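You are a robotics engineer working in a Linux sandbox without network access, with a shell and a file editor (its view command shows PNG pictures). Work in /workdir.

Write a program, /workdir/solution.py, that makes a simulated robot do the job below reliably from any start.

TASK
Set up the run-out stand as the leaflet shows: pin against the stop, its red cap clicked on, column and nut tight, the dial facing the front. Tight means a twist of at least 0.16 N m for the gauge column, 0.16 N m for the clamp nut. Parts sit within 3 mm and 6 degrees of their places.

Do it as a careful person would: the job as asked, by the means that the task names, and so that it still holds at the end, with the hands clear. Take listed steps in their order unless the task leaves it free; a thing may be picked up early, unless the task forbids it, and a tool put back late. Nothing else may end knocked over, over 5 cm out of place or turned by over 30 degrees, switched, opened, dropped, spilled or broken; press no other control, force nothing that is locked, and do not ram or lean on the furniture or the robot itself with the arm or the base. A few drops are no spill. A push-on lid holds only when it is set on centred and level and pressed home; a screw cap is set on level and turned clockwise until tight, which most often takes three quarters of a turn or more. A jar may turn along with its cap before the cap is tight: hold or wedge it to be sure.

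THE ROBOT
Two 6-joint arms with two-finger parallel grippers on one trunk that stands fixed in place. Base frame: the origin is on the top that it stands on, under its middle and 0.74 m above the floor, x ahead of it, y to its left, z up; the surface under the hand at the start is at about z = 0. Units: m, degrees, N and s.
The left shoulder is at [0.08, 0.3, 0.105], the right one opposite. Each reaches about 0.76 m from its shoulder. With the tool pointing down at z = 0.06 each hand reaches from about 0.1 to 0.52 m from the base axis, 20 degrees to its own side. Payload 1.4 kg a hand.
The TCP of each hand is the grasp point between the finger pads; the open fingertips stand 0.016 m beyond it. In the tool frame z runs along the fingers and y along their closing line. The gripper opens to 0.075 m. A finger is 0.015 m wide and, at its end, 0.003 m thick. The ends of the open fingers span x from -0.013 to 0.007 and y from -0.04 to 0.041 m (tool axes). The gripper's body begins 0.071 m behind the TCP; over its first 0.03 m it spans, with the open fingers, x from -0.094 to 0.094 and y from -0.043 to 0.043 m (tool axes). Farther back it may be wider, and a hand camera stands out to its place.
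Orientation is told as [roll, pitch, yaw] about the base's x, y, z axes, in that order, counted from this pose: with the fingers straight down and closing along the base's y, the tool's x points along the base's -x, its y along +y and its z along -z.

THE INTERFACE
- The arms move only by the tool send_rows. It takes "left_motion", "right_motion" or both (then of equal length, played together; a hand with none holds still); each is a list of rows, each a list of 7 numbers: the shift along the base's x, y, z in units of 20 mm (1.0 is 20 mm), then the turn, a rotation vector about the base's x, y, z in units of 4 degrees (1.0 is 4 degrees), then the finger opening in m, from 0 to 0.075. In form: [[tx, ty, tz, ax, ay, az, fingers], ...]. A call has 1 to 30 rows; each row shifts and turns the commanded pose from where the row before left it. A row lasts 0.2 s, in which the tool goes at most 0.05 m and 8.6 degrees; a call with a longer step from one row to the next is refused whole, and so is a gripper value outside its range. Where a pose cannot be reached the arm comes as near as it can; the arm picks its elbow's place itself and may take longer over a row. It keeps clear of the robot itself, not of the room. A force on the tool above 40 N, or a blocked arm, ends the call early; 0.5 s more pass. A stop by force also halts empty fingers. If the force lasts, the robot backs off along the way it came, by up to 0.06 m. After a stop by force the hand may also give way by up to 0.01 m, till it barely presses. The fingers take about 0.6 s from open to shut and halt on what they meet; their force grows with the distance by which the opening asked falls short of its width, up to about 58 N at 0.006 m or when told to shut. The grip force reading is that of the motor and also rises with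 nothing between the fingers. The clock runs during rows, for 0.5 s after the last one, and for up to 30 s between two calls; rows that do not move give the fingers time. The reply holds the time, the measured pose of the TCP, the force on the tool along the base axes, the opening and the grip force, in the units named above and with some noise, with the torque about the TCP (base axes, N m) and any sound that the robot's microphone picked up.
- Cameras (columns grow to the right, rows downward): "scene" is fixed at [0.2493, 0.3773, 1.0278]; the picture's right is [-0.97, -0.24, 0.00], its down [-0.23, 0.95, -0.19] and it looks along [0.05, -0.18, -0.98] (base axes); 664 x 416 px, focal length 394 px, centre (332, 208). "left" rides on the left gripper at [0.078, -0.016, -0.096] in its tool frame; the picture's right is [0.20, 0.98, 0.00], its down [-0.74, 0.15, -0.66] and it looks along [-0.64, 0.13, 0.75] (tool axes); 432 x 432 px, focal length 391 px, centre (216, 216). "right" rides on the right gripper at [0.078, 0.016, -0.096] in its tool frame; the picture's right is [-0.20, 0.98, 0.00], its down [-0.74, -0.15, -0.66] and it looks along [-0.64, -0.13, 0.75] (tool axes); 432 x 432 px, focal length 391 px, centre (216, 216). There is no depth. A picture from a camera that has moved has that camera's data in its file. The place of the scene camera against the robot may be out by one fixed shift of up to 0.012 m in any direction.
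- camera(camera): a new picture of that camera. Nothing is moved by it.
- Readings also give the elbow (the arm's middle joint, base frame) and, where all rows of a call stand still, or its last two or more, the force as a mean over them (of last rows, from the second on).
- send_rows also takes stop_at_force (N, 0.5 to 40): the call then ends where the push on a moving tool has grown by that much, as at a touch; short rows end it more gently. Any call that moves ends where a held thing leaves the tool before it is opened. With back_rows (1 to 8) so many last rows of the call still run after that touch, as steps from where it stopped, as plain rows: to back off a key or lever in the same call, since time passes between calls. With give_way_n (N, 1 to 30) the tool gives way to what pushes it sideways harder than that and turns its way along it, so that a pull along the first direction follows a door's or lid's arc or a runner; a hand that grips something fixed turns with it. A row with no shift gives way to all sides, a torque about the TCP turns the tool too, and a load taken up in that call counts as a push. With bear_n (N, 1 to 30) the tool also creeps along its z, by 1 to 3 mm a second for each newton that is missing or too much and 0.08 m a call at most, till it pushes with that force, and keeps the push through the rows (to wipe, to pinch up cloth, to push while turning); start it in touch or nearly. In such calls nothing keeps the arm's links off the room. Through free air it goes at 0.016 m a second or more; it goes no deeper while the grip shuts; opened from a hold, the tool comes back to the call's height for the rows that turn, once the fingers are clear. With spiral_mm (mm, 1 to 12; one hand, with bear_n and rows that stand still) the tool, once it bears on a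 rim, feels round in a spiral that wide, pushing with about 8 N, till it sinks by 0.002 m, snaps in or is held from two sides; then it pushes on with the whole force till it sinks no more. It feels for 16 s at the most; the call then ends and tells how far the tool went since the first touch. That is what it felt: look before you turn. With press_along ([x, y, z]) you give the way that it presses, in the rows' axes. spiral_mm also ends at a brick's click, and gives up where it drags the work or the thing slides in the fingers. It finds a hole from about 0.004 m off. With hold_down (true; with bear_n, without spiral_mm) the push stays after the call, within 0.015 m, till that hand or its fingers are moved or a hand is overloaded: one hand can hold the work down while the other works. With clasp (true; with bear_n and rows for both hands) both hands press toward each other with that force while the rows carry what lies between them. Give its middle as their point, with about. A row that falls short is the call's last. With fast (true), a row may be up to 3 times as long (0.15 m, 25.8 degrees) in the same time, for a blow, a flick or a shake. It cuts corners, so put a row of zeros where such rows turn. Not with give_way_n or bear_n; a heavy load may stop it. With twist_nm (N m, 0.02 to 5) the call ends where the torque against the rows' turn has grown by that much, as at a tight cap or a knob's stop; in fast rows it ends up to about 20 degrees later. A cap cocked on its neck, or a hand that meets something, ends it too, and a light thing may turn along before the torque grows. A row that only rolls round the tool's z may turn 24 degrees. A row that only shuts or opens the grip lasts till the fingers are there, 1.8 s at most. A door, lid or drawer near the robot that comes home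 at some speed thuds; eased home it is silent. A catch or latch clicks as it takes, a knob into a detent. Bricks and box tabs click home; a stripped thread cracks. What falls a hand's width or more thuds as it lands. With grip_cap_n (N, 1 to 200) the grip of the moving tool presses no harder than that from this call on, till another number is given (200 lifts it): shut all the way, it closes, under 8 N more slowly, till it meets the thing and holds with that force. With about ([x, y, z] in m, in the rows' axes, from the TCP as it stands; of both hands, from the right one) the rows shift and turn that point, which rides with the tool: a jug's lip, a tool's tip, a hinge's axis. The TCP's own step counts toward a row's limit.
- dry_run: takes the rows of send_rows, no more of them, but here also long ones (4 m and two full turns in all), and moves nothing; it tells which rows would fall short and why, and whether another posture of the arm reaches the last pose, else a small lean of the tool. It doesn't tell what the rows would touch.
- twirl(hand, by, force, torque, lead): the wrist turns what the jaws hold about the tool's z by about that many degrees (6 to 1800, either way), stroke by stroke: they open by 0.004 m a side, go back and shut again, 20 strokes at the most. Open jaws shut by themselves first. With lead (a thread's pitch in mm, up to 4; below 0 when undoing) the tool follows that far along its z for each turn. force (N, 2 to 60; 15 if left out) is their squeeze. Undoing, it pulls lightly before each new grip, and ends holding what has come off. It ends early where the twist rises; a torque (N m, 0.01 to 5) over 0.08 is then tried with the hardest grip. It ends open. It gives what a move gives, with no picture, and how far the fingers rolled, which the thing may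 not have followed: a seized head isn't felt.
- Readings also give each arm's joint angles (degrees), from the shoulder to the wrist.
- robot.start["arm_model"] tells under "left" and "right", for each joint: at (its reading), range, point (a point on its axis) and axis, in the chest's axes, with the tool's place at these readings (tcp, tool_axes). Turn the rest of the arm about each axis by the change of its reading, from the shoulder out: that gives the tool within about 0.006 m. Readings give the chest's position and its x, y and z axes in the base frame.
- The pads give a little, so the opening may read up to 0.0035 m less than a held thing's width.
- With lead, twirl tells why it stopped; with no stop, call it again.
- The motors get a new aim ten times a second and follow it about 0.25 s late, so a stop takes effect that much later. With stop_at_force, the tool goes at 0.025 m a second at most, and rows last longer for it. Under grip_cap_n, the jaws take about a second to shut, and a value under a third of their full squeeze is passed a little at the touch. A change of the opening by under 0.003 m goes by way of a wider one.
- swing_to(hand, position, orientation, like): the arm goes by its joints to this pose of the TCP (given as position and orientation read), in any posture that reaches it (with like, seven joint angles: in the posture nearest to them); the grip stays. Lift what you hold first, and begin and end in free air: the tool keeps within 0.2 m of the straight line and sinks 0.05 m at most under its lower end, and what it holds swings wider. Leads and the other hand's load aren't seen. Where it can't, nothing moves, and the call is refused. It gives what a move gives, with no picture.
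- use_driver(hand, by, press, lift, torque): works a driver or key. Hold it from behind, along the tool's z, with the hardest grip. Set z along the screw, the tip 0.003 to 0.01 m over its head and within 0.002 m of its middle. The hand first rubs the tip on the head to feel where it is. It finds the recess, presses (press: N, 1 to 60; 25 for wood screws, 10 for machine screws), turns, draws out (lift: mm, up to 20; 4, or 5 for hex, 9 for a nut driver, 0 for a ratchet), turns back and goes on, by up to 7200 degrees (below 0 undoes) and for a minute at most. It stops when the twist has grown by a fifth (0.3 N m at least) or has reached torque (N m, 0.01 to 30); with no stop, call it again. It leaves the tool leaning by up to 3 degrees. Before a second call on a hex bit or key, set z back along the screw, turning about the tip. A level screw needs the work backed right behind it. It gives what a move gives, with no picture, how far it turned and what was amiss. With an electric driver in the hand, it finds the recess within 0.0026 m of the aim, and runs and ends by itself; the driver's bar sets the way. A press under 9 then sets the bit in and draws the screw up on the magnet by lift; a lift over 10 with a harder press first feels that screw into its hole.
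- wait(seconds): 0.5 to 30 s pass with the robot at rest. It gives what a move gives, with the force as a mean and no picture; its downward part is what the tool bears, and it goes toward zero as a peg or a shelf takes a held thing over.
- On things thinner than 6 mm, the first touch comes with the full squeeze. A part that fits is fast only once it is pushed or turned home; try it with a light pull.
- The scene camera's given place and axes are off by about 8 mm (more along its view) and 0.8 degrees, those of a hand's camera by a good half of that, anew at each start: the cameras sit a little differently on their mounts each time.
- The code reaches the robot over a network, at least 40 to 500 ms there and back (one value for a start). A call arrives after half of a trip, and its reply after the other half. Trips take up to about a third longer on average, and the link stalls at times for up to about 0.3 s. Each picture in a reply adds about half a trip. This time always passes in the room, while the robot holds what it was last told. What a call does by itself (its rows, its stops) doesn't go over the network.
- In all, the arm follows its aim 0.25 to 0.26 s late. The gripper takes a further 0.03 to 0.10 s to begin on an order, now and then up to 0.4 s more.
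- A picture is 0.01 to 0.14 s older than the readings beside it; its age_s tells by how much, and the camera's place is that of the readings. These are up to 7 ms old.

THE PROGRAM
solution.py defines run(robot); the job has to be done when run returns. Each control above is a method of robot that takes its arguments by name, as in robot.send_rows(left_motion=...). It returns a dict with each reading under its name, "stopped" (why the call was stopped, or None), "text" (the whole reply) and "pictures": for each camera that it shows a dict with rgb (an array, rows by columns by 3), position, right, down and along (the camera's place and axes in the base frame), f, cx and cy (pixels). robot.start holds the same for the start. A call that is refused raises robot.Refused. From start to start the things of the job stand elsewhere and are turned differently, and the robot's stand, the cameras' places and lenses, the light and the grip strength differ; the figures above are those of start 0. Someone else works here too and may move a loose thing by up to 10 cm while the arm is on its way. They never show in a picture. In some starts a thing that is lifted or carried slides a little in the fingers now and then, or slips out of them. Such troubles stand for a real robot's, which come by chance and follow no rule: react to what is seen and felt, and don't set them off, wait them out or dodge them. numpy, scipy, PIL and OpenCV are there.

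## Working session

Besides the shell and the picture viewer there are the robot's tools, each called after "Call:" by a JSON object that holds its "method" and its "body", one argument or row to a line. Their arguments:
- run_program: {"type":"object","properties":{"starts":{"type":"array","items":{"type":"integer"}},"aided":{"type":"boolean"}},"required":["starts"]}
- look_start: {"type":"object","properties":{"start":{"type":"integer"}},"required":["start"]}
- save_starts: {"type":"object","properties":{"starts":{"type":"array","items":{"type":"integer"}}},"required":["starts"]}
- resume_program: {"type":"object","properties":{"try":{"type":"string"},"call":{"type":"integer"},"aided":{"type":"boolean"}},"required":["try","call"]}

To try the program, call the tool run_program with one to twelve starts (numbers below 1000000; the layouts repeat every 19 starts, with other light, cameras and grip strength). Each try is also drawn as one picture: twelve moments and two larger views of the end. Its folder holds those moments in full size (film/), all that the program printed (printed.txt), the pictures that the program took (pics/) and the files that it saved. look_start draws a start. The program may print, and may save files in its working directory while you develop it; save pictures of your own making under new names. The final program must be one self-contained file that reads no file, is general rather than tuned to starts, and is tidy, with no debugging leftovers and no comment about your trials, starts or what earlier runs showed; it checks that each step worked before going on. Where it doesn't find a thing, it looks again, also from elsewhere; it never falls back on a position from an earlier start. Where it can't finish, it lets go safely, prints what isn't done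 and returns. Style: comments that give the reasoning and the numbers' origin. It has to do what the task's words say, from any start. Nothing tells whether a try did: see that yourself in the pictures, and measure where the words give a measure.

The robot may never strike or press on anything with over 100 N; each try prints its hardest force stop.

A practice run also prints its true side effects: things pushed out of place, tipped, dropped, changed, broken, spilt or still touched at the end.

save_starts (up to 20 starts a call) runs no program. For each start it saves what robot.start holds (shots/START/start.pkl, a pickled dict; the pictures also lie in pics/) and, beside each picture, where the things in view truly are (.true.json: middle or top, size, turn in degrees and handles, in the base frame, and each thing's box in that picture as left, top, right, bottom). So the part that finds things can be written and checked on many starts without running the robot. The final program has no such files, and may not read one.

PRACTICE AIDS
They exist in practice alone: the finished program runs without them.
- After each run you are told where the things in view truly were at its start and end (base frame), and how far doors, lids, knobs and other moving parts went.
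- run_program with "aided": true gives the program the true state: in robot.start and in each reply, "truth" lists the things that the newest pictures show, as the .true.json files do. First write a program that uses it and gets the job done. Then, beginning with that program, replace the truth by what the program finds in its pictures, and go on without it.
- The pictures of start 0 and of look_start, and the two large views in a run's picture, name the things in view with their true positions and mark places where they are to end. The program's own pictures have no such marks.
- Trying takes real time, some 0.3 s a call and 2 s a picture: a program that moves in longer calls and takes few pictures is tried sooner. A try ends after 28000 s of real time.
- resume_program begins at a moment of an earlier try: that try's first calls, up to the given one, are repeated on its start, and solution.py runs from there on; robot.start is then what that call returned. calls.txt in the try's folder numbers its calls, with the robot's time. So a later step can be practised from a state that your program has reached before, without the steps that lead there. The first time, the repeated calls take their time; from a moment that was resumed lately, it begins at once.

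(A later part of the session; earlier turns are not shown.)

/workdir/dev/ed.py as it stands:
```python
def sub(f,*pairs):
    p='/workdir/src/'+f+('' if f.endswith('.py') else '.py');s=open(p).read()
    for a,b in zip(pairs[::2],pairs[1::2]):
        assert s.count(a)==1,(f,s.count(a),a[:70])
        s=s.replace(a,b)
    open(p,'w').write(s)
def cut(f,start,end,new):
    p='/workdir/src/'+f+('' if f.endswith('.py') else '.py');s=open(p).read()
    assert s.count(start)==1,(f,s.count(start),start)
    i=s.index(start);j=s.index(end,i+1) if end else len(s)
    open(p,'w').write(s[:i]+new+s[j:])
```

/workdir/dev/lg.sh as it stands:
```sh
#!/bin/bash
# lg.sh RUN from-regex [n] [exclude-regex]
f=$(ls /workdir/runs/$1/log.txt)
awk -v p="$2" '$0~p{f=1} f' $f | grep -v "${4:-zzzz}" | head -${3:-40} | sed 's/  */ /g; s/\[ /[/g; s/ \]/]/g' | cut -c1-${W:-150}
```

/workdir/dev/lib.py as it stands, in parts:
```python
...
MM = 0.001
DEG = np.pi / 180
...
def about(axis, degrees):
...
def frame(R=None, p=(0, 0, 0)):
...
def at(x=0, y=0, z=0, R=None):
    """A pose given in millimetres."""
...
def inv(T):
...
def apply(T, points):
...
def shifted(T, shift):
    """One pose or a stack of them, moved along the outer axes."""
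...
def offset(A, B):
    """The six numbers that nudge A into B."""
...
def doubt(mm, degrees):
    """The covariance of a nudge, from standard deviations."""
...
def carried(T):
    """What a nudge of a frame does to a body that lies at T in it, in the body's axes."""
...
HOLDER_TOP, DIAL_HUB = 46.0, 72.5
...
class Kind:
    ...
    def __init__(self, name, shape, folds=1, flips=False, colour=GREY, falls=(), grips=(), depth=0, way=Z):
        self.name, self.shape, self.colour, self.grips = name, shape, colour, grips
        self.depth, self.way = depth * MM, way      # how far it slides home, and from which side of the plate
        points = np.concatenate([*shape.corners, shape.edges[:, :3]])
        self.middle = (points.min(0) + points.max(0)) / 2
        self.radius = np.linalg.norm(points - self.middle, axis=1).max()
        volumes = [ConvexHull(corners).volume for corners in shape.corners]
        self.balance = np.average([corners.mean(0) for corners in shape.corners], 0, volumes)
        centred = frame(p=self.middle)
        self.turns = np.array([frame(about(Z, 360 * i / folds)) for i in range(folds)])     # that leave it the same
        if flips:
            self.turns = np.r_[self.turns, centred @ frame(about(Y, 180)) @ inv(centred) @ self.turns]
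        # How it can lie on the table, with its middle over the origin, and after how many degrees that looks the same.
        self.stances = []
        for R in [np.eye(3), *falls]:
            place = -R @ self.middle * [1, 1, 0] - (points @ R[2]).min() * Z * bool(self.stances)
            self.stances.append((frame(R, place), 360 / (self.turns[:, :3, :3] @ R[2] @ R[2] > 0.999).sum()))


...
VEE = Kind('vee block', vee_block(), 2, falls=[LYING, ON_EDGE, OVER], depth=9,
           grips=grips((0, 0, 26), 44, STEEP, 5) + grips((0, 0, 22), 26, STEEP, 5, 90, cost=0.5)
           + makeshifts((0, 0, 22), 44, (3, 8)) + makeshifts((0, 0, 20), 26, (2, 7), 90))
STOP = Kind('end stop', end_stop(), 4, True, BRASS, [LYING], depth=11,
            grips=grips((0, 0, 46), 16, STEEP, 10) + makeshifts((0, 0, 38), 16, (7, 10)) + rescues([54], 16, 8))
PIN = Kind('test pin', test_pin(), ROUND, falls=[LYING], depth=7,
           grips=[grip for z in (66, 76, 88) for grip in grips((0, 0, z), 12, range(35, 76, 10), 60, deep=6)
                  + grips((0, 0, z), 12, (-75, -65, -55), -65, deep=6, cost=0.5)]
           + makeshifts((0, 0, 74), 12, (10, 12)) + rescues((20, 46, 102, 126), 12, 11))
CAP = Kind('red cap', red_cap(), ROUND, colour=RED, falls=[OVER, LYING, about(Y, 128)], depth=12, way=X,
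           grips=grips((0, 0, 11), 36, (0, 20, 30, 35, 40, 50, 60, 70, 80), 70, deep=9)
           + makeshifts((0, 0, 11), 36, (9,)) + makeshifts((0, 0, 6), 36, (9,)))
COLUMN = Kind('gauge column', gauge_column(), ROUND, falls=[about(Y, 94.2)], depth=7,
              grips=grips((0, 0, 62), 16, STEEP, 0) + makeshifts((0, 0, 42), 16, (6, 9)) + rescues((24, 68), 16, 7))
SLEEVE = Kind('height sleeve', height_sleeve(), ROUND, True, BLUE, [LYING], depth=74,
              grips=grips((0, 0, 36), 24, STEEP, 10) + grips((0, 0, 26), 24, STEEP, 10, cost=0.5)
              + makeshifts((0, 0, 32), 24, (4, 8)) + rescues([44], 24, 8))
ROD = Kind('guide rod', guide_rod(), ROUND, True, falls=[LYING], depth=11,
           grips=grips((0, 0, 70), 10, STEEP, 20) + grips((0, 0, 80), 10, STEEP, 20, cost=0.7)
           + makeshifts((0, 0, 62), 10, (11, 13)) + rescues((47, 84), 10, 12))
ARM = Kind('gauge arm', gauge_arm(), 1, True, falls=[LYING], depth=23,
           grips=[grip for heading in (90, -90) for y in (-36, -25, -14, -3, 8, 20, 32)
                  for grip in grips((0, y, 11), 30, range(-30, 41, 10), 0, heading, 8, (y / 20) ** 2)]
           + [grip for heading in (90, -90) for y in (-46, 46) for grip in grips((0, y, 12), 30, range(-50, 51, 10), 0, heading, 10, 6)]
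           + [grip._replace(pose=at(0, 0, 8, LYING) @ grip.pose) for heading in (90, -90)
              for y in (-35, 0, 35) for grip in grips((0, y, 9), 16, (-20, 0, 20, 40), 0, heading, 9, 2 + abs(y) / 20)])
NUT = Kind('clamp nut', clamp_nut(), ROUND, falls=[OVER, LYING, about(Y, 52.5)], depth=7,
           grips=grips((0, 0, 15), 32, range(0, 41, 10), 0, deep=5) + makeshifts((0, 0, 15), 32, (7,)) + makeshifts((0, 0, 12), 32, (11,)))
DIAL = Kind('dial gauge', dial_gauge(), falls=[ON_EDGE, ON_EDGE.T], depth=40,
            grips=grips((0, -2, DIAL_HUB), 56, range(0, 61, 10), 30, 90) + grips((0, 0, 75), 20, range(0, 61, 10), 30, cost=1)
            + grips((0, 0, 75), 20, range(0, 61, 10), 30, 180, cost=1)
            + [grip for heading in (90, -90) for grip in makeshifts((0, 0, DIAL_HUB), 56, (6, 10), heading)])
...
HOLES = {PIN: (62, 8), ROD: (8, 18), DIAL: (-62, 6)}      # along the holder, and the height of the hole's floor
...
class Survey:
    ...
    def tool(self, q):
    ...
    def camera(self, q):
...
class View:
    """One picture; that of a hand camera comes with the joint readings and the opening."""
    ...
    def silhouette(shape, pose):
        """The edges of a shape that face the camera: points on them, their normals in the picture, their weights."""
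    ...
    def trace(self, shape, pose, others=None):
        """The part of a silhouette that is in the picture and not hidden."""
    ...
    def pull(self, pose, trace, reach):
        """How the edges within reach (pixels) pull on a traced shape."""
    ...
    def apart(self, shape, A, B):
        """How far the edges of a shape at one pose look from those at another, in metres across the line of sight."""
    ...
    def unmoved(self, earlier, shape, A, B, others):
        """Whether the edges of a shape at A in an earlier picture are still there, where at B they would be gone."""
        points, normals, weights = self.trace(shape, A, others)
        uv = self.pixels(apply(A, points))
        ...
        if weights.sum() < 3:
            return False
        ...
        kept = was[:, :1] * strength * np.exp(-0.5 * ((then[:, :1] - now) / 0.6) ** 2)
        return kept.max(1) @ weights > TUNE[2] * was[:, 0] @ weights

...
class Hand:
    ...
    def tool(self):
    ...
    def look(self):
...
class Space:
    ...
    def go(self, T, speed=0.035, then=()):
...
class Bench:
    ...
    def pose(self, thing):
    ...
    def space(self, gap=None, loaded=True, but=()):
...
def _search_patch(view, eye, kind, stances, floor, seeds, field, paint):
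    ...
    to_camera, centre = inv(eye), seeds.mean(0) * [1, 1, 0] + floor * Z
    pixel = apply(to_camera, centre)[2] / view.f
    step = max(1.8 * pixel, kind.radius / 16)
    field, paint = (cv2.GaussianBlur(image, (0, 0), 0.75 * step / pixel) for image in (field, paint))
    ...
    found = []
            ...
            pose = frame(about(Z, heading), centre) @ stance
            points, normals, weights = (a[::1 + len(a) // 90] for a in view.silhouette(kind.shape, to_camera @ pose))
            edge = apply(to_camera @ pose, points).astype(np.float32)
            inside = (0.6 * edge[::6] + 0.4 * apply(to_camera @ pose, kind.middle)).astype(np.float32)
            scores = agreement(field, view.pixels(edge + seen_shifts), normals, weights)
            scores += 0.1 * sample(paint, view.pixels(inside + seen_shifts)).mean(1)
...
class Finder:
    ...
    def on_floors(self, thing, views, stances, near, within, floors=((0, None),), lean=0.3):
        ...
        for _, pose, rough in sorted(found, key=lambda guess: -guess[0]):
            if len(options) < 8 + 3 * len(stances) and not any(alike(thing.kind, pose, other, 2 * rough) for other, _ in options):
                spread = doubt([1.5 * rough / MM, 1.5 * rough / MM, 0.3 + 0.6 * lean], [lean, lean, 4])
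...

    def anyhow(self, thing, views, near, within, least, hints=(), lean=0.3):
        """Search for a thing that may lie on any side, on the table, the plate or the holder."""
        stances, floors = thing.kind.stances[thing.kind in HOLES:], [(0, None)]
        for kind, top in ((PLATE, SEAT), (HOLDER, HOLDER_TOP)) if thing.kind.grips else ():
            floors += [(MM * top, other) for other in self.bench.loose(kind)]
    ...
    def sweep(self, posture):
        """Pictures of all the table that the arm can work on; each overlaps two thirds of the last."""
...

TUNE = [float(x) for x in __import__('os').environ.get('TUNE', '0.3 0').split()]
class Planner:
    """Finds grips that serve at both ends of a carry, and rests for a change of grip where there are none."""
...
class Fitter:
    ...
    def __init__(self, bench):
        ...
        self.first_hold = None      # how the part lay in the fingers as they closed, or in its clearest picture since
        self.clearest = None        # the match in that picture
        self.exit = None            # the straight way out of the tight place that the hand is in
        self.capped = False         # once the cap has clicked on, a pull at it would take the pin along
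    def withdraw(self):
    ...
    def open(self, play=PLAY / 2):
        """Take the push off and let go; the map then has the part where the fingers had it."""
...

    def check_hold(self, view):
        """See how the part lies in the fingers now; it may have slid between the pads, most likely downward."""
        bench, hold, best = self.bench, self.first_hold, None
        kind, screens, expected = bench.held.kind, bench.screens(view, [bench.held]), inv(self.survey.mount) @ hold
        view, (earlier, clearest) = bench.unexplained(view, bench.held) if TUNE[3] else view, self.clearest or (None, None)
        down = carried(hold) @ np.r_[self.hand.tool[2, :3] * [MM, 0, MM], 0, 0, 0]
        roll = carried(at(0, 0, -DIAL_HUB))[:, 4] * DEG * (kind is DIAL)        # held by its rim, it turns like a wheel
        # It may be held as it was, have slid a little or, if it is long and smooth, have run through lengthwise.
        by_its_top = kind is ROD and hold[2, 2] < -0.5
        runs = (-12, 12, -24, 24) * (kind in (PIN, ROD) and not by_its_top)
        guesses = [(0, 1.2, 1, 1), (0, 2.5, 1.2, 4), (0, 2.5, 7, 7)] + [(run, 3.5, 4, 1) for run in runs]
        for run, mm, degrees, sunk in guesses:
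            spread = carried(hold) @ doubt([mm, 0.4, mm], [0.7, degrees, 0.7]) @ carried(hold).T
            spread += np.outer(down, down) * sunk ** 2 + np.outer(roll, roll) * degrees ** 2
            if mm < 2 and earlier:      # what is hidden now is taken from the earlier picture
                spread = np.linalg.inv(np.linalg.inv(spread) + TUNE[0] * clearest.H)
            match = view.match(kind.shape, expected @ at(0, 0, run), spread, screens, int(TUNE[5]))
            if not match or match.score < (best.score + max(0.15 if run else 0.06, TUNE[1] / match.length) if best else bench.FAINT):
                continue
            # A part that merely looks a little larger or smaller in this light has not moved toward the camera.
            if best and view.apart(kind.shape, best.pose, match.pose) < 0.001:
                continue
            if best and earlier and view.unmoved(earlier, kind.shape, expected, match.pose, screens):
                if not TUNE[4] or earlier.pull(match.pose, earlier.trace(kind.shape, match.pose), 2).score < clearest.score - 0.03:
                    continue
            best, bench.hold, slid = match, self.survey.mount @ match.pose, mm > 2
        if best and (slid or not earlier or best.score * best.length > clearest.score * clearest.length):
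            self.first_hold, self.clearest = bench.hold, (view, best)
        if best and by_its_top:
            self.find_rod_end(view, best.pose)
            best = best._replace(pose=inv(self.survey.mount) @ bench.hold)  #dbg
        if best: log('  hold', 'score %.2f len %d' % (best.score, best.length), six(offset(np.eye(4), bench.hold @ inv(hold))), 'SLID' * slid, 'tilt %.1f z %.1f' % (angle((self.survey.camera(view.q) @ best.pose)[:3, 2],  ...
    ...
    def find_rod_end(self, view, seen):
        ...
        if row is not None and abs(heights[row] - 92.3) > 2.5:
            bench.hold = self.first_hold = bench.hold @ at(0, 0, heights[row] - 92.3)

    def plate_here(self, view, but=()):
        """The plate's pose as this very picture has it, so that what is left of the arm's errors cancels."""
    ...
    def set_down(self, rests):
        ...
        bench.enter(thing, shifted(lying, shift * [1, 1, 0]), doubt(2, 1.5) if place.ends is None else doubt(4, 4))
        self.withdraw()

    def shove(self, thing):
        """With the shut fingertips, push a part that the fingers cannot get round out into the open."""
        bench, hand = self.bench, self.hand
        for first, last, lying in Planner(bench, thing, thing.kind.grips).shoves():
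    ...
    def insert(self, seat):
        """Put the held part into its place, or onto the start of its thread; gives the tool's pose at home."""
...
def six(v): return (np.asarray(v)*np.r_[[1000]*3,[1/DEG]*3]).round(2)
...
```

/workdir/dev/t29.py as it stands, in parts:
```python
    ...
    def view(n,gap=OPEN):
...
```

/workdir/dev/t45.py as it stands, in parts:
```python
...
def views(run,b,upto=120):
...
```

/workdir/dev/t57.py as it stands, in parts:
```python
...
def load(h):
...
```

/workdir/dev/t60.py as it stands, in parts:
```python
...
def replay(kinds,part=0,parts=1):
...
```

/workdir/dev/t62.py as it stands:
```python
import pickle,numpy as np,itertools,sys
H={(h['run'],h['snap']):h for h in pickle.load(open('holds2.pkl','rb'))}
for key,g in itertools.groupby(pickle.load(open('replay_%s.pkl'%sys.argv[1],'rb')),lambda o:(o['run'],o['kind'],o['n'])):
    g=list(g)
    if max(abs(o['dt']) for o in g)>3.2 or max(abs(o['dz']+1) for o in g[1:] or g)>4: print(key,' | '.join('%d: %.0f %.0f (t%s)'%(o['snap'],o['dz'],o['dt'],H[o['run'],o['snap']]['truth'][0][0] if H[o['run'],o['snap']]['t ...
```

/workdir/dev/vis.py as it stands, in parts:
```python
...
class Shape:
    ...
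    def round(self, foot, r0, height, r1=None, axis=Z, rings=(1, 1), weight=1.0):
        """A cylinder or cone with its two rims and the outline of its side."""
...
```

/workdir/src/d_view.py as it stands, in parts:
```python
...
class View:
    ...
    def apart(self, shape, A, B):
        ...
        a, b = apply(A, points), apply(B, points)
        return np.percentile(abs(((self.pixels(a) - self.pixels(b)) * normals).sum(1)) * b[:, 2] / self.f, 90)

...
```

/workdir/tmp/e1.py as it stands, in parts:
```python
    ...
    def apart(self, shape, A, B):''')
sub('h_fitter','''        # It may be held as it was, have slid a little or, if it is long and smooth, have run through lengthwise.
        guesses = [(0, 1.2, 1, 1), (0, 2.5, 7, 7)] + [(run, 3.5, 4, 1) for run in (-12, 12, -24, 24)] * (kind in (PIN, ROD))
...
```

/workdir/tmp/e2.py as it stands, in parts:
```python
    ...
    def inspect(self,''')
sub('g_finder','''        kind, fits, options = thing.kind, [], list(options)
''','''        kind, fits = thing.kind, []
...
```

View /workdir/tmp/m.png

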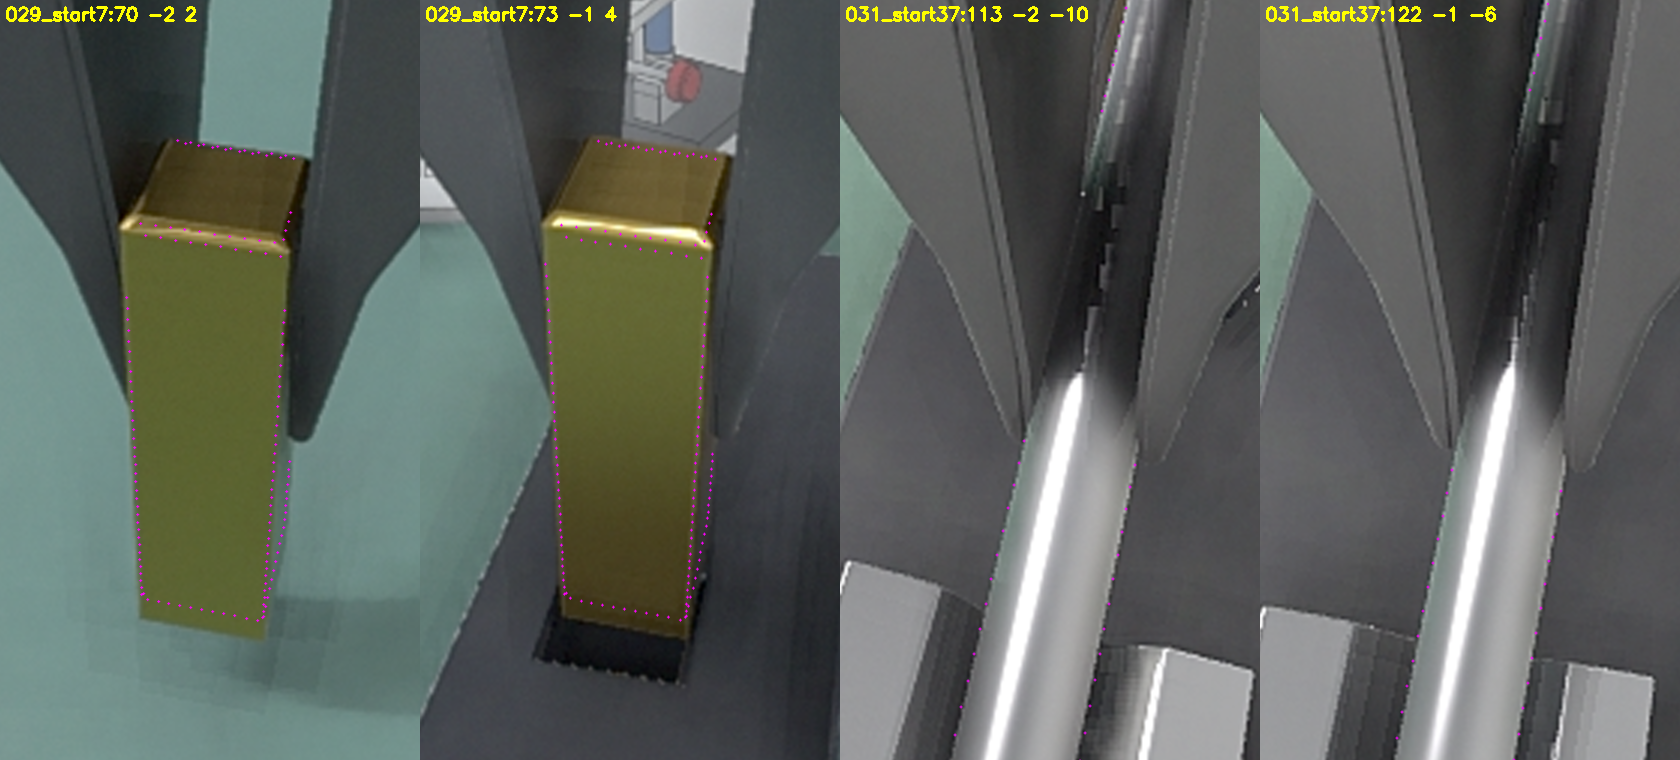

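```bash
cd /workdir/tmp; cat > ../dev/t64.py <<'E'
from st import *
H=pickle.load(open('holds2.pkl','rb'))
for name in [k.name for k in (VEE,STOP,CAP,COLUMN,SLEEVE,ARM,NUT,DIAL)]:
    A=[];B=[]
    for h in H:
        if h['k']==0 and h['kind']==name and h['score']>0.55:
            A.append(offset(np.eye(4),h['first']@h['grip'])[[0,2]]/MM);B.append(np.array(h['off'].split(),float)[[0,2]])
    A,B=np.array(A),np.array(B)
    print(name,len(A),'grip off',A.mean(0).round(1),A.std(0).round(1),'seen',B.mean(0).round(1),B.std(0).round(1),'slope',[round(np.polyfit(A[:,i],B[:,i],1)[0],2) for i in(0,1)])
    big=np.linalg.norm(A,axis=1)>3.5
    if big.any(): print('    ',np.c_[A,B][big].round(1).tolist()[:8])
E
python ../dev/t64.py; grep -n "def line" -A32 ../src/e_hand.py; grep -n "def settle" -A22 ../src/e_hand.py; grep -n "def grip" -A12 ../src/e_hand.py
```

```text
vee block 65 grip off [ 0.2 -0.2] [0.7 0.6] seen [ 0.1 -0.1] [0.6 1.5] slope [np.float64(-0.25), np.float64(0.06)]
end stop 33 grip off [-0.6 -0.7] [1.3 1.4] seen [ 0.4 -0.4] [1.2 1. ] slope [np.float64(-0.41), np.float64(-0.28)]
     [[-3.9, -2.3, 0.4, -0.9], [-3.7, -4.5, 5.4, 3.4], [-2.6, 2.4, 1.6, -0.6]]
red cap 49 grip off [-0.1  0.2] [0.9 0.7] seen [-0.1 -0.9] [0.8 1. ] slope [np.float64(-0.3), np.float64(-0.33)]
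gauge column 29 grip off [-0.2 -0.5] [0.7 0.9] seen [-0.  -0.5] [0.9 2.1] slope [np.float64(-0.11), np.float64(-0.67)]
height sleeve 30 grip off [-0.2 -0.5] [0.9 0.8] seen [-0.2 -1.8] [1.  1.2] slope [np.float64(-0.16), np.float64(-0.27)]
     [[-2.9, -2.1, -1.2, -2.3]]
gauge arm 31 grip off [ 0.1 -0. ] [0.7 0.7] seen [ 0.2 -0.3] [0.8 1.7] slope [np.float64(0.1), np.float64(0.27)]
clamp nut 28 grip off [-0.  -0.2] [0.8 0.5] seen [-0.2 -0.8] [0.4 0.6] slope [np.float64(-0.06), np.float64(-0.16)]
dial gauge 25 grip off [-0.9 -0.9] [1.5 1.1] seen [-0.3 -0.7] [0.7 0.7] slope [np.float64(-0.12), np.float64(-0.08)]
     [[-2.2, -3.2, -0.7, -1.5], [-4.7, -3.7, 0.5, 0.1], [-4.1, -2.5, -0.4, -1.0]]
124:    def line(self, T, step=0.008, start=None, **options):
125-        """Straight to a true pose, in rows of that length at the most."""
126-        start = self.tool if start is None else start
127-        way = difference(start, T)
128-        count = int(max(np.linalg.norm(way[:3]), 0.2 * np.linalg.norm(way[3:])) / step) + 1
129-        postures = self.survey.motor_joints(np.array([moved(start, way * (i + 1) / count) for i in range(count)]))
130-        if np.isnan(postures).any():
131-            raise Setback('the way leads out of reach')
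132-        self.must(postures, **options)
133-
134-    def settle(self, T, point=(0, 0, 0), within=0.0007, tries=4):
135-        """Come to rest with a point of the tool as near as may be to where it is at T."""
136-        self.line(T)
137-        want, goal = self.survey.motor_joints(T), apply(T, point)
138-        for _ in range(tries):
139-            tool, axes, joints = self.arm.chain(self.survey.true_joints(self.q))
140-            miss, level = goal - apply(tool, point), np.linalg.norm(difference(tool, T)[3:]) < 0.5 * DEG
141-            if level and np.linalg.norm(miss) < within:
142-                break
143-            behind = want - self.q
144-            self.sag = np.clip(self.sag + 0.6 * behind * (self.sense * np.sign(behind) > 0.99), -self.MOST_SAG, self.MOST_SAG)
145-            if level:       # the wrist sticks most, so the three big joints make up the rest
146-                want = self.q + np.r_[np.linalg.solve(np.cross(axes[:3], goal - joints[:3]).T, miss), 0, 0, 0]
147-                self.sense[3:] *= 0.5
148-            else:
149-                want = self.survey.motor_joints(T)
150-            self.must([want])
151-
152-    def look(self):
153-        reply = self.robot.camera(camera=self.side)
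154-        note_truth(reply)  #dbg
155-        picture = reply['pictures'][self.side]
156-        self.read = camera_pose(picture) @ inv(self.nominal)
134:    def settle(self, T, point=(0, 0, 0), within=0.0007, tries=4):
135-        """Come to rest with a point of the tool as near as may be to where it is at T."""
136-        self.line(T)
137-        want, goal = self.survey.motor_joints(T), apply(T, point)
138-        for _ in range(tries):
139-            tool, axes, joints = self.arm.chain(self.survey.true_joints(self.q))
140-            miss, level = goal - apply(tool, point), np.linalg.norm(difference(tool, T)[3:]) < 0.5 * DEG
141-            if level and np.linalg.norm(miss) < within:
142-                break
143-            behind = want - self.q
144-            self.sag = np.clip(self.sag + 0.6 * behind * (self.sense * np.sign(behind) > 0.99), -self.MOST_SAG, self.MOST_SAG)
145-            if level:       # the wrist sticks most, so the three big joints make up the rest
146-                want = self.q + np.r_[np.linalg.solve(np.cross(axes[:3], goal - joints[:3]).T, miss), 0, 0, 0]
147-                self.sense[3:] *= 0.5
148-            else:
149-                want = self.survey.motor_joints(T)
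150-            self.must([want])
151-
152-    def look(self):
153-        reply = self.robot.camera(camera=self.side)
154-        note_truth(reply)  #dbg
155-        picture = reply['pictures'][self.side]
156-        self.read = camera_pose(picture) @ inv(self.nominal)
80:    def grip(self, opening, **options):
81-        self.opening = float(np.clip(opening, 0, OPEN))
82-        self.send([self.aim] * 2, **options)
83-
84-    def resume(self):
85-        """In free air, make the commanded pose a known one again; rows only tell steps from it."""
86-        if not self.sure:
87-            read = self.read
88-            try:
89-                self.note(self.robot.swing_to(hand=self.side, position=self.reply[self.side + '_position'],
90-                                              orientation=self.reply[self.side + '_orientation'],
91-                                              like=self.reply[self.side + '_joint angles']))
92-            except self.robot.Refused:
```

```bash
cd /workdir/tmp; cat > ../dev/t65.py <<'E'
import t60
from t60 import *
run,snap=sys.argv[1].split(':');h=[h for h in H if h['run']==run and h['snap']==int(snap)][0]
t60.H[:]=[x for x in H if x['run']==run and x['n']==h['n'] and x['k']<=h['k']]
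orig=View.match
def m(self,shape,expected,cov,others=None,tries=3):
    r=orig(self,shape,expected,cov,others,tries)
    if r: print('  %.2f %d'%(r.score,r.length),six(offset(expected,r.pose)),'apart %.1f'%(self.apart(shape,expected,r.pose)/MM))
    return r
View.match=m
for o in replay(['all']): print(o['snap'],o['dz'],o['dt'])
E
TUNE="0.3 0 0.4 0 1 5" python ../dev/t65.py 029_start7:73
```

```text
  0.62 112 [-3.18  1.27 -4.1   0.85 -1.54 -0.11] apart 6.0
  0.78 122 [-6.6   0.56 -3.47  0.33  0.39  0.14] apart 6.4
  0.74 120 [-6.14  0.66 -3.82  0.39  0.31 -0.03] apart 6.4
  0.54 111 [ 0.45  0.24  0.43  0.26 -1.34  0.35] apart 0.4
  0.73 118 [-1.2   0.22  1.44  0.12  0.08  1.91] apart 0.6
  0.73 118 [-1.38  0.18  1.44  0.09  0.22  1.79] apart 0.5
  0.49 96 [-0.3  -0.08 -0.14 -0.13 -0.29 -0.13] apart 0.4
  0.66 124 [-0.37 -0.01  0.73 -0.08 -0.15 -0.31] apart 0.3
  0.60 95 [-1.87 -0.45  0.31 -0.36  0.47  0.11] apart 0.6
70 -1.9189388586247489 1.5096543885607905
71 -1.6755886490187635 -1.2560321409573396
73 -1.221803744155821 3.6730401567743343
```

```bash
cd /workdir; sed -i 's/\* b\[:, 2\] \/ self.f, 90)/* b[:, 2] \/ self.f, 96)/' src/d_view.py; python dev/build.py --lib; cd tmp; export OMP_NUM_THREADS=1 OPENBLAS_NUM_THREADS=1; time TUNE="0.3 0 0.4 0 1 5" python ../dev/t60.py new all;  python ../dev/t62.py new | grep -v "031_start37', 'test\|red cap"
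```

```text
clamp nut      n  71 dz -1.1+-0.75 >3: 0 | dtilt rms 1.07 >3: 0 >5: 0
dial gauge     n  79 dz -0.9+-0.88 >3: 0 | dtilt rms 1.10 >3: 0 >5: 0
end stop       n 118 dz -1.1+-1.18 >3: 2 | dtilt rms 1.01 >3: 0 >5: 0
gauge arm      n  95 dz -0.2+-0.93 >3: 0 | dtilt rms 0.65 >3: 0 >5: 0
gauge column   n  81 dz -1.2+-0.74 >3: 0 | dtilt rms 0.64 >3: 0 >5: 0
guide rod      n 130 dz -1.0+-1.19 >3: 1 | dtilt rms 1.38 >3: 3 >5: 1
height sleeve  n 130 dz -1.4+-0.84 >3: 0 | dtilt rms 0.89 >3: 0 >5: 0
red cap        n  98 dz -0.0+-2.20 >3: 15 | dtilt rms 1.08 >3: 0 >5: 0
test pin       n  91 dz -0.5+-1.20 >3: 1 | dtilt rms 2.07 >3: 13 >5: 4
vee block      n 159 dz 0.3+-1.68 >3: 3 | dtilt rms 1.96 >3: 3 >5: 3
('031_start30', 'test pin', 4) 67: 1 -0 (t1) | 68: -1 1 (t89) | 70: 1 3 (t87)
('031_start32', 'vee block', 2) 53: 0 1 (t0) | 54: 16 -17 (t0) | 56: 8 -12 (t0) | 58: 6 -12 (t0)
('029_start14', 'guide rod', 10) 141: 1 9 (t0)
('029_start9', 'end stop', 4) 74: 2 1 (t90) | 75: 3 -0 (t122)
('030_start11', 'test pin', 4) 75: 1 -0 (t1) | 76: -2 0 (t90) | 78: -1 4 (t93) | 80: -1 3 (t84) | 82: -1 4 (t84) | 84: -1 3 (t84)
('030_start15', 'guide rod', 9) 153: 2 8 (t0) | 154: -2 -3 (t8) | 156: -2 -0 (t1)
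('031_start21', 'guide rod', 9) 134: -0 -4 (t5) | 138: -3 -6 (t6)
real	3m55.742s
user	7m25.023s
sys	0m11.042s
```

```bash
cd /workdir/tmp; python ../dev/t61.py new 031_start32:53 031_start32:54 031_start32:56 031_start32:58;  W=170 ../dev/lg.sh 031_start32 'STEP 1 ' 40 "slide\|tempered"; python ../dev/t62.py new | grep "red cap" | cut -c1-200
```

```text
[545] STEP 1 vee block t=206
[545] plan vee block direct 0.8
[550] pick vee block [0. 0. 26.] [180. 0. 180.] [15. 5. 99. 78. -2. 34.]
[551] sight vee block score 0.71 len 201 [0.49 -1.53 -0.16 -0.07 0.22 0.17] 52
[555] gripped 0.0438 53.9 [-1.74 -0.93 0.32 -0.23 0.29 0.01]
[557] hold score 0.73 len 172 [-0.32 0.01 -0.41 0.25 -0.47 -0.15] tilt 0.6 z 33.2 [(0, 33)] 53
[568] hold score 0.37 len 175 [-3.09 -0.68 15.14 0.71 0.7 0.5] SLID tilt 3.4 z 58.3 [(0, 43), (20, 47)] 54
[568] plate score 0.76 len 175 [3.32 1.01 -2.22 -0.04 -0.45 -0.08] 55
[568] miss [12.87 -18.01 -3.05 -1.31 -2.87 2.74]
[576] hold score 0.45 len 154 [-3.58 -0.62 5.41 0.34 -1.24 -2.99] SLID tilt 4.8 z 51.6 [(0, 43), (17, 48)] 56
[576] plate score 0.74 len 172 [5.27 -1.02 -3.96 -0.36 -0.87 -0.2] 57
[576] miss [9.65 -20.76 2.11 -4.72 -1.41 -2.28]
[583] hold score 0.46 len 156 [0.03 -0.1 -0. -0.42 -0.43 -0.99] tilt 5.1 z 53.2 [(0, 43), (17, 48)] 58
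[583] plate score 0.79 len 184 [4.67 0.96 -2.74 -0.1 -0.87 -0.2] 59
[583] miss [9.12 -20.14 1.42 -5.34 -1.33 -0.46]
[586] KEYS {'stopped in row 1 (left hand)': 'the held thing left the tool; the commanded pose is now the measured one'}
[586] STOP stopped in row 1 (left hand): the held thing left the tool; the commanded pose is now the measured one [-1.7 -0.5 3.1] 0.0
[586] STEP 1 vee block the part has slipped out of the fingers t=237
[628] rank vee block 2 18 [0.51, 0.41, 0.31] [260.8 174.8 22.8] [0.1 0.2 98.7]
[674] rank vee block 2 23 [0.47, 0.39, 0.32, 0.25] [259.9 175.2 22.8] [-0.2 0.3 98.6]
[795] rank vee block 7 22 [0.49, 0.46, 0.4, 0.36] [259.9 174.8 22.6] [-0. 0.3 97.9]
[844] rank vee block 2 18 [0.49, 0.39, 0.24] [260.5 175.8 22.5] [-0.1 0.3 98.5]
[973] rank vee block 9 20 [0.65, 0.54, 0.5, 0.49] [261.1 169.5 23.8] [-1.6 9.8 95.5]
[973] found vee block [260. 173. 43.] TRUE [([0.301, 0.236, 0.043], -126.0, 0), ([0.251, 0.176, 0.046], 91.0, 16)] 60
[974] sight vee block score 0.75 len 186 [-0.26 -1. -0.58 0.11 0.29 -0.2] 61
[974] sight vee block score 0.76 len 186 [-0.73 0.62 0.31 0.07 0.16 -0.22] 62
[974] truly [([0.301, 0.236, 0.043], -126.0, 0), ([0.251, 0.176, 0.046], 91.0, 16)]
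[990] plate score 0.82 len 374 [-0.16 -0.2 -0.2 0.26 -0.01 0.19] 63
[990] seat vee block score 0.80 len 190 off 0.3 [0.29 0. 0.16 0.4 -0.4 0.1] 64
[990] doubtful []
[990] plan vee block direct 1.0
[993] pick vee block [0. 0. 26.] [180. 0. 180.] [-29. -12. 108. 78. 13. 61.]
[994] sight vee block score 0.78 len 194 [-1.17 1.12 0.3 0.15 0.87 0.1] 65
[1000] gripped 0.044 54.0 [-0.88 -0.8 0.13 -0.22 0.09 0.08]
[1003] hold score 0.72 len 171 [0.7 0.19 0.08 0.2 0.05 -0.31] tilt 16.9 z 65.1 [(0, 43), (16, 64)] 66
[1018] hold score 0.73 len 173 [0.58 0.19 -0.05 0.87 0.75 -0.01] tilt 0.8 z 65.6 [(0, 43), (0, 65)] 67
[1018] plate score 0.77 len 237 [0.2 0.94 0.41 0.54 -0.12 0.07] 68
[1018] miss [-0.55 -1.34 -8.61 0.3 0.1 0.69]
[1025] hold score 0.77 len 172 [0.56 0.18 -0.03 1. 0.71 0.1] tilt 0.3 z 56.6 [(0, 43), (1, 56)] 69
[1025] plate score 0.79 len 274 [1.43 0.97 0.03 0.46 -0.34 -0.15] 70
('029_start11', 'red cap', 6) 90: -2 1 (t0) | 91: 5 -1 (t90) | 93: 5 -1 (t90) | 95: 5 -1 (t90)
('029_start12', 'red cap', 6) 89: 2 -0 (t1) | 90: 4 -1 (t91) | 92: 4 -1 (t90)
('029_start18', 'red cap', 5) 85: -1 8 (t0) | 86: 3 -1 (t81) | 88: 3 -2 (t91)
('031_start20', 'red cap', 6) 105: 3 0 (t0) | 106: 3 -1 (t91) | 108: 4 -1 (t90)
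('031_start21', 'red cap', 6) 87: 3 1 (t1) | 88: 4 -2 (t92) | 90: 3 -2 (t91)
('030_start1', 'red cap', 6) 89: 1 2 (t1) | 90: -5 -3 (t92) | 92: -5 -3 (t92)
```

View /workdir/tmp/m.png

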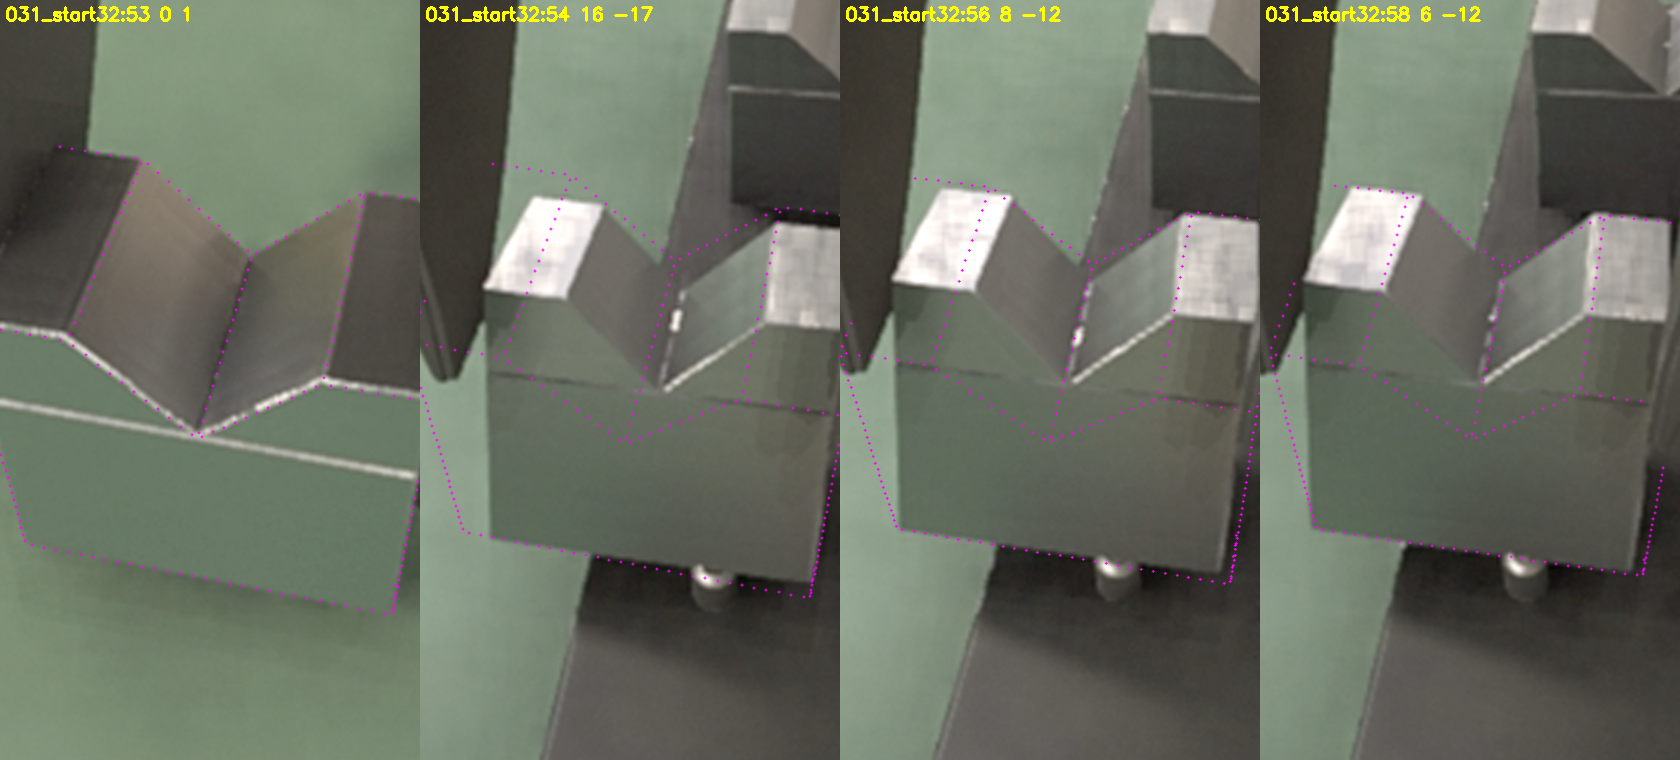

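```bash
cd /workdir; python - <<'E'
import sys; sys.path.insert(0,'dev')
from ed import *
sub('d_view','TUNE[2] * was','0.4 * was')
sub('h_fitter',"""TUNE = [float(x) for x in __import__('os').environ.get('TUNE', '0.3 0').split()]
""",'',"        self.clearest = None        # the match in that picture\n","        self.clearest = None        # that picture, and the match in it\n",
"            bench.hold = self.first_hold = bench.hold @ at(0, 0, heights[row] - 92.3)\n","            bench.hold = self.first_hold = bench.hold @ at(0, 0, heights[row] - 92.3)\n            self.clearest = None\n")
cut('h_fitter','    def check_hold','        if best and by_its_top:','''    def check_hold(self, view):
        """See how the part lies in the fingers now; it may have slid between the pads, most likely downward."""
        bench, hold, (earlier, clearest) = self.bench, self.first_hold, self.clearest or (None, None)
        kind, screens, expected = bench.held.kind, bench.screens(view, [bench.held]), inv(self.survey.mount) @ hold
        down = carried(hold) @ np.r_[self.hand.tool[2, :3] * [MM, 0, MM], 0, 0, 0]
        roll = carried(at(0, 0, -DIAL_HUB))[:, 4] * DEG * (kind is DIAL)        # held by its rim, it turns like a wheel

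        def misleads(match):
            # A part that merely looks a little larger or smaller in this light has not moved toward the camera.
            if view.apart(kind.shape, best.pose, match.pose) < 0.001:
                return True
            # If it has not moved, a better pose suits the earlier picture too; else it fits the edges of what lies behind.
            return (earlier and view.unmoved(earlier, kind.shape, expected, match.pose, screens)
                    and earlier.pull(match.pose, earlier.trace(kind.shape, match.pose), 2).score < clearest.score - 0.03)

        # It may be held as it was, have slid, have turned or, if it is long and smooth, have run through lengthwise.
        by_its_top, best, slid = kind is ROD and hold[2, 2] < -0.5, None, False
        runs = (-12, 12, -24, 24) * (kind in (PIN, ROD) and not by_its_top)
        guesses = [(0, 1.2, 1, 1), (0, 2.5, 1.2, 4), (0, 2.5, 7, 7)] + [(run, 3.5, 4, 1) for run in runs]
        for run, mm, degrees, sunk in guesses:
            spread = carried(hold) @ doubt([mm, 0.4, mm], [0.7, degrees, 0.7]) @ carried(hold).T
            spread += np.outer(down, down) * sunk ** 2 + np.outer(roll, roll) * degrees ** 2
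            if mm < 2 and earlier:      # what is hidden now is taken from the earlier picture
                spread = np.linalg.inv(np.linalg.inv(spread) + 0.3 * clearest.H)
            match = view.match(kind.shape, expected @ at(0, 0, run), spread, screens, 5)
            if match and match.score > (best.score + (0.15 if run else 0.06) if best else bench.FAINT):
                if not (best and misleads(match)):
                    best, bench.hold, slid = match, self.survey.mount @ match.pose, mm > 2
        if best and (slid or not earlier or best.score * best.length > clearest.score * clearest.length):
            self.first_hold, self.clearest = bench.hold, (view, best)
''')
sub('h_fitter','''            self.withdraw()
            self.check_hold(hand.look())
''','''            self.withdraw()
            if kind is ROD and start.depth:     # close over its hole, the rim would be taken for its foot
                bench.space().go(shifted(hand.tool, 0.03 * Z))
            self.check_hold(hand.look())
''')
E
for f in runs/02[5-9]_*/log.txt runs/03*/log.txt; do awk -v f=${f:5:12} '/gripped/{g=$0} /STEP.*slipped out/{s=$0; sub(/.*STEP/,"",s); sub(/the part has slipped out of the fingers/,"",s); w=1} w&&/truly/{t=$0; sub(/.*truly/,"",t); print f, s, t; w=0}' $f; done | cut -c1-170
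```

```text
025_start0/l  0 vee block  t=231  [([0.302, 0.331, 0.013], 180.0, 90), ([0.321, 0.44, 0.02], -16.0, 0)]
025_start7/l  1 vee block  t=372  [([0.225, 0.326, 0.02], -99.0, 0), ([0.375, 0.174, 0.043], 32.0, 0)]
025_start7/l  5 gauge column  t=715  [([0.409, 0.053, 0.045], -87.0, 0)]
029_start9/l  2 end stop  t=358  [([0.45, 0.501, 0.008], -101.0, 90)]
030_start1/l  0 vee block  t=206  [([0.427, 0.303, 0.02], -142.0, 0), ([0.29, 0.451, 0.02], -84.0, 0)]
030_start11/  8 gauge arm  t=990  [([0.13, 0.114, 0.008], -176.0, 0)]
030_start11/  10 dial gauge  t=1391  [([0.577, 0.415, 0.061], -120.0, 0)]
030_start5/l  4 red cap  t=498  [([0.338, 0.082, 0.009], -136.0, 0)]
030_start7/l  1 vee block  t=353  [([0.243, 0.315, 0.02], -113.0, 0), ([0.375, 0.174, 0.043], 32.0, 0)]
031_start19/  8 gauge arm  t=890  [([0.106, 0.076, 0.008], 131.0, 0)]
031_start32/  1 vee block  t=237  [([0.301, 0.236, 0.043], -126.0, 0), ([0.251, 0.176, 0.046], 91.0, 16)]
```

```bash
cd /workdir; cat dev/x_drop.py; sed -n 1,79p src/e_hand.py
```

```text
# dev only: let go of the part in mid-carry, to exercise the recovery
import random as _random
_DROP=dict(done=set(),job=None)
_reach=Space.reach; _must=Hand.must; _row=Hand._row; _step=Job.step
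def _step2(self,number,trouble=None):
    _DROP['job']=self;_DROP['n']=number
    return _step(self,number,trouble)
def _reach2(self,goal,speed=0.035,then=()):
    n=_DROP.get('n')
    self.hand.doom=self.load is not None and n not in _DROP['done'] and n in DROP_STEPS and _random.random()<DROP_P
    try: return _reach(self,goal,speed,then)
    finally: self.hand.doom=False
def _must2(self,postures,**o):
    if getattr(self,'doom',False) and len(postures)>4:
        _DROP['done'].add(_DROP['n']);self.doom=False
        k=_random.randint(2,len(postures)-2);self.count=k;w=self.width
        _must(self,postures[:k+4],**o);self.count=None
        log('  INDUCED',k,len(postures),show(self.tool))
        self.width=None;self.grip(w+0.012);self.width=w
        raise Dropped('induced')
    return _must(self,postures,**o)
def _row2(self,step):
    if getattr(self,'count',None) is not None:
        self.count-=1
        if self.count==0: self.opening=min(OPEN,self.width+0.012)
    return _row(self,step)
Space.reach=_reach2;Hand.must=_must2;Hand._row=_row2;Job.step=_step2
DROP_STEPS=range(11);DROP_P=0.6


# ---------------------------------------------------------------- moving one hand

class Hand:
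    """Takes true poses and postures, and turns them into rows for the motors."""
    STICK = DEG * np.array([0.05, 0.12, 0.2, 0.5, 0.5, 0.45])      # by how much friction makes each joint trail
    MOST_SAG = DEG * np.array([0.5, 0.8, 1, 1, 0.7, 0.7])          # a greater miss is not weight but an obstacle
    GIVE = 1 / np.array([220, 450, 400, 28, 20, 19])                # radians for each N m, from presses on the work
    DRAWN_IN = DEG * np.array([-25, 101, 99, 0, 0])                 # joints 2 to 6, with the hand well above the parts

    def __init__(self, robot, side):
        self.robot, self.side, self.arm = robot, side, Arm(robot.start, side)
        self.note(robot.start)
        self.aim, self.opening = self.read, OPEN        # the commanded pose is followed in the readings' terms
        self.sure = True                                # whether aim is exact; a stop leaves it a few mm off
        self.sense, self.sag = np.zeros(6), np.zeros(6)     # the command leads by sense * STICK + sag
        self.width, self.snapped = None, False          # of what it holds; whether a snap was heard
        self.barred = []                                # postures that it has found no way to
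        self.nominal = inv(self.read) @ camera_pose(robot.start['pictures'][side])
        self.survey = Survey(self.arm, self.nominal)

    def note(self, reply):
        self.reply, self.read = reply, read_pose(reply, self.side)
        self.q, self.gap = self.arm.solve(self.read), reply[self.side + '_finger_gap']
        self.force, self.moment = (np.array(reply[self.side + name]) for name in ('_contact_force', '_moment'))

    @property
    def tool(self):
        return self.survey.tool(self.q)

    def _row(self, step):
        return [*(step[:3] / 0.02).tolist(), *(step[3:] / (4 * DEG)).tolist(), self.opening]

    def send(self, aims, **options):
        """Rows through the commanded poses; gives the reason if they did not all run."""
        rows = []
        for step in map(difference, [self.aim, *aims], aims):
            count = int(max(np.linalg.norm(step[:3]) / 0.048, np.linalg.norm(step[3:]) / (8.4 * DEG))) + 1
            rows += count * [self._row(step / count)]
        self.aim = aims[-1]
        for first in range(0, len(rows), 30):
            self.note(self.robot.send_rows(**{self.side + '_motion': rows[first:first + 30]}, **options))
            tap(self, aims[-1], len(rows), options)  #dbg
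            self.snapped |= any(sound in str(self.reply.get('heard')) for sound in ('snap', 'click'))
            short = [key for key in self.reply if key.startswith(self.side + ' hand')]
            stopped = self.reply['stopped'] or ''.join(short)
            if stopped or 'bear_n' in options:      # the robot has dropped the other rows, or gone its own way
                self.aim, self.sure, self.sense = self.read, False, np.zeros(6)
                log('   STOP', stopped, self.force, self.gap)  #dbg
            if self.width and self.gap < self.width - 0.006:
                raise Dropped('the part has slipped out of the fingers')
            if stopped:
                return stopped

    def follow(self, postures, lead=0, **options):
        """Go through the given readings, each joint's command ahead of it by its friction."""
        commands = []
        for before, q in zip([self.q, *postures], postures):
            self.sense = np.clip(self.sense + (q - before) / (0.2 * DEG), -1, 1)
            commands.append(q + self.sense * self.STICK + self.sag + lead)
        return self.send(self.arm.chain(np.array(commands))[0], **options)

    def must(self, postures, **options):
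        stopped = self.follow(postures, **options)
        if stopped:
            raise Setback('the arm did not get through: ' + stopped)

    def press(self, T, point, force):
        """At a true pose, push with a point of the tool: each joint's command leads by what that force bends it.

        The wrist is ten times softer than the arm, so a command that merely lay beyond the work would push askew.
        """
        q = self.survey.motor_joints(T)
        _, axes, joints = self.arm.chain(self.survey.true_joints(q))
        if np.isnan(q).any():
            raise Setback('the way leads out of reach')
        self.must([q, q], lead=self.GIVE * (np.cross(axes, apply(T, point) - joints) @ force))
```

```bash
cd /workdir; python - <<'E'
import sys; sys.path.insert(0,'dev')
from ed import *
sub('b_parts','''        # How it can lie on the table, with its middle over the origin, and after how many degrees that looks the same.
        self.stances = []
        for R in [np.eye(3), *falls]:
            place = -R @ self.middle * [1, 1, 0] - (points @ R[2]).min() * Z * bool(self.stances)
            self.stances.append((frame(R, place), 360 / (self.turns[:, :3, :3] @ R[2] @ R[2] > 0.999).sum()))
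''','''
        def stance(R):
            """How it lies, with its middle over the origin, and after how many degrees that looks the same."""
            place = -R @ self.middle * [1, 1, 0] - (points @ R[2]).min() * Z * (R[2, 2] < 1)
            return frame(R, place), 360 / (self.turns[:, :3, :3] @ R[2] @ R[2] > 0.999).sum()

        self.stances, self.leans = [stance(R) for R in (np.eye(3), *falls)], []
        # Propped against something, it may have any side up.
        for tilt, roll in itertools.product(np.arange(22.5, 181, 22.5), sorted(np.arange(0, 360, 22.5), key=lambda a: a % 90)):
            R = about(Y, tilt) @ about(Z, roll)
            if all((self.turns[:, :3, :3] @ R[2] @ pose[2, :3]).max() < np.cos(19 * DEG) for pose, _ in self.stances + self.leans):
                self.leans.append(stance(R))
''')
sub('g_finder','''            points, normals, weights = (a[::1 + len(a) // 90] for a in view.silhouette(kind.shape, to_camera @ pose))
''','''            points, normals, weights = (a[::1 + len(a) // 90] for a in view.silhouette(kind.shape, to_camera @ pose))
            if len(points) < 6:     # it would lie behind the camera
                continue
''','''    pixel = apply(to_camera, centre)[2] / view.f
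''','''    pixel = max(apply(to_camera, centre)[2], 0.05) / view.f
''',
'''            if len(options) < 8 + 3 * len(stances) and''','''            if len(options) < min(8 + 3 * len(stances), 40) and''',
'''hints=(), lean=0.3):
        """Search for a thing that may lie on any side, on the table, the plate or the holder."""
        stances, floors = thing.kind.stances[thing.kind in HOLES:], [(0, None)]
''','''hints=(), lean=0.3, stances=None):
        """Search for a thing that may lie on any side, on the table, the plate or the holder."""
        stances, floors = stances or thing.kind.stances[thing.kind in HOLES:], [(0, None)]
''','''                return True
            views.extend(self.sweep(self.CLOSE)''','''                return True
            if thing.kind.grips and self.anyhow(thing, views[:3], near, 0.09, bench.SURE, lean=7, stances=thing.kind.leans):
                return True
            views.extend(self.sweep(self.CLOSE)''')
E
python dev/build.py --lib; grep -n "sample(" src/*.py | cut -c1-150; ls dev | tr '\n' ' '; grep -l "lost_" dev/t*.py
```

```text
src/d_view.py:9:def sample(image, pixels):
src/d_view.py:20:    return sample(field, pixels).reshape(len(pixels), -1) @ (doubled(normals) * weights[:, None]).ravel() / weights.sum()
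src/d_view.py:144:            taken = (sample(self.claimed, uv[None])[0] * doubled(normals)).sum(1) > 0.7
src/d_view.py:160:        tone = sample(self.tone, self.pixels(rows)).mean((1, 2)) + 25
src/g_finder.py:59:            scores += 0.1 * sample(paint, view.pixels(inside + seen_shifts)).mean(1)
src/g_finder.py:81:        if abs(front) < 0.25 or not view.shows(hub, -0.02) or sample(view.blind, view.pixels(disc)[None]).any():
src/g_finder.py:84:        return (np.median(sample(view.tone, view.pixels(disc)[None])) > 0.9 * light) == (front > 0)
src/g_finder.py:88:        middle, *round_it = sample(view.tone[..., 0].copy(), view.pixels(apply(seen, MM * np.array(face)))[None])[0]
arm.py ba.py basefit.py build.py capsum.py data.py debug.py ed.py explore_head.py fing0.py fitparts.py kin.py lg.sh lib.py mc.py mont.py screwsum.py seed.py sm.py st.py t1.py t10.py t11.py t12.py t13.py t14.py t15.py t16.py t17.py t18.py t19.py t2.py t20.py t21.py t22.py t23.py t24.py t25.py t26.py t27.py t28.py t29.py t3.py t30.py t31.py t32.py t33.py t34.py t35.py t36.py t37.py t38.py t39.py t4.py t40.py t41.py t42.py t43.py t44.py t45.py t46.py t47.py t48.py t49.py t5.py t50.py t51.py t52.py t53.py t54.py t55.py t56.py t57.py t58.py t59.py t6.py t60.py t61.py t62.py t63.py t64.py t65.py t7.py t8.py t9.py vis.py x1.py x2.py x3.py x4.py x5.py x6.py x_drop.py x_keep.py dev/t21.py
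dev/t25.py
```

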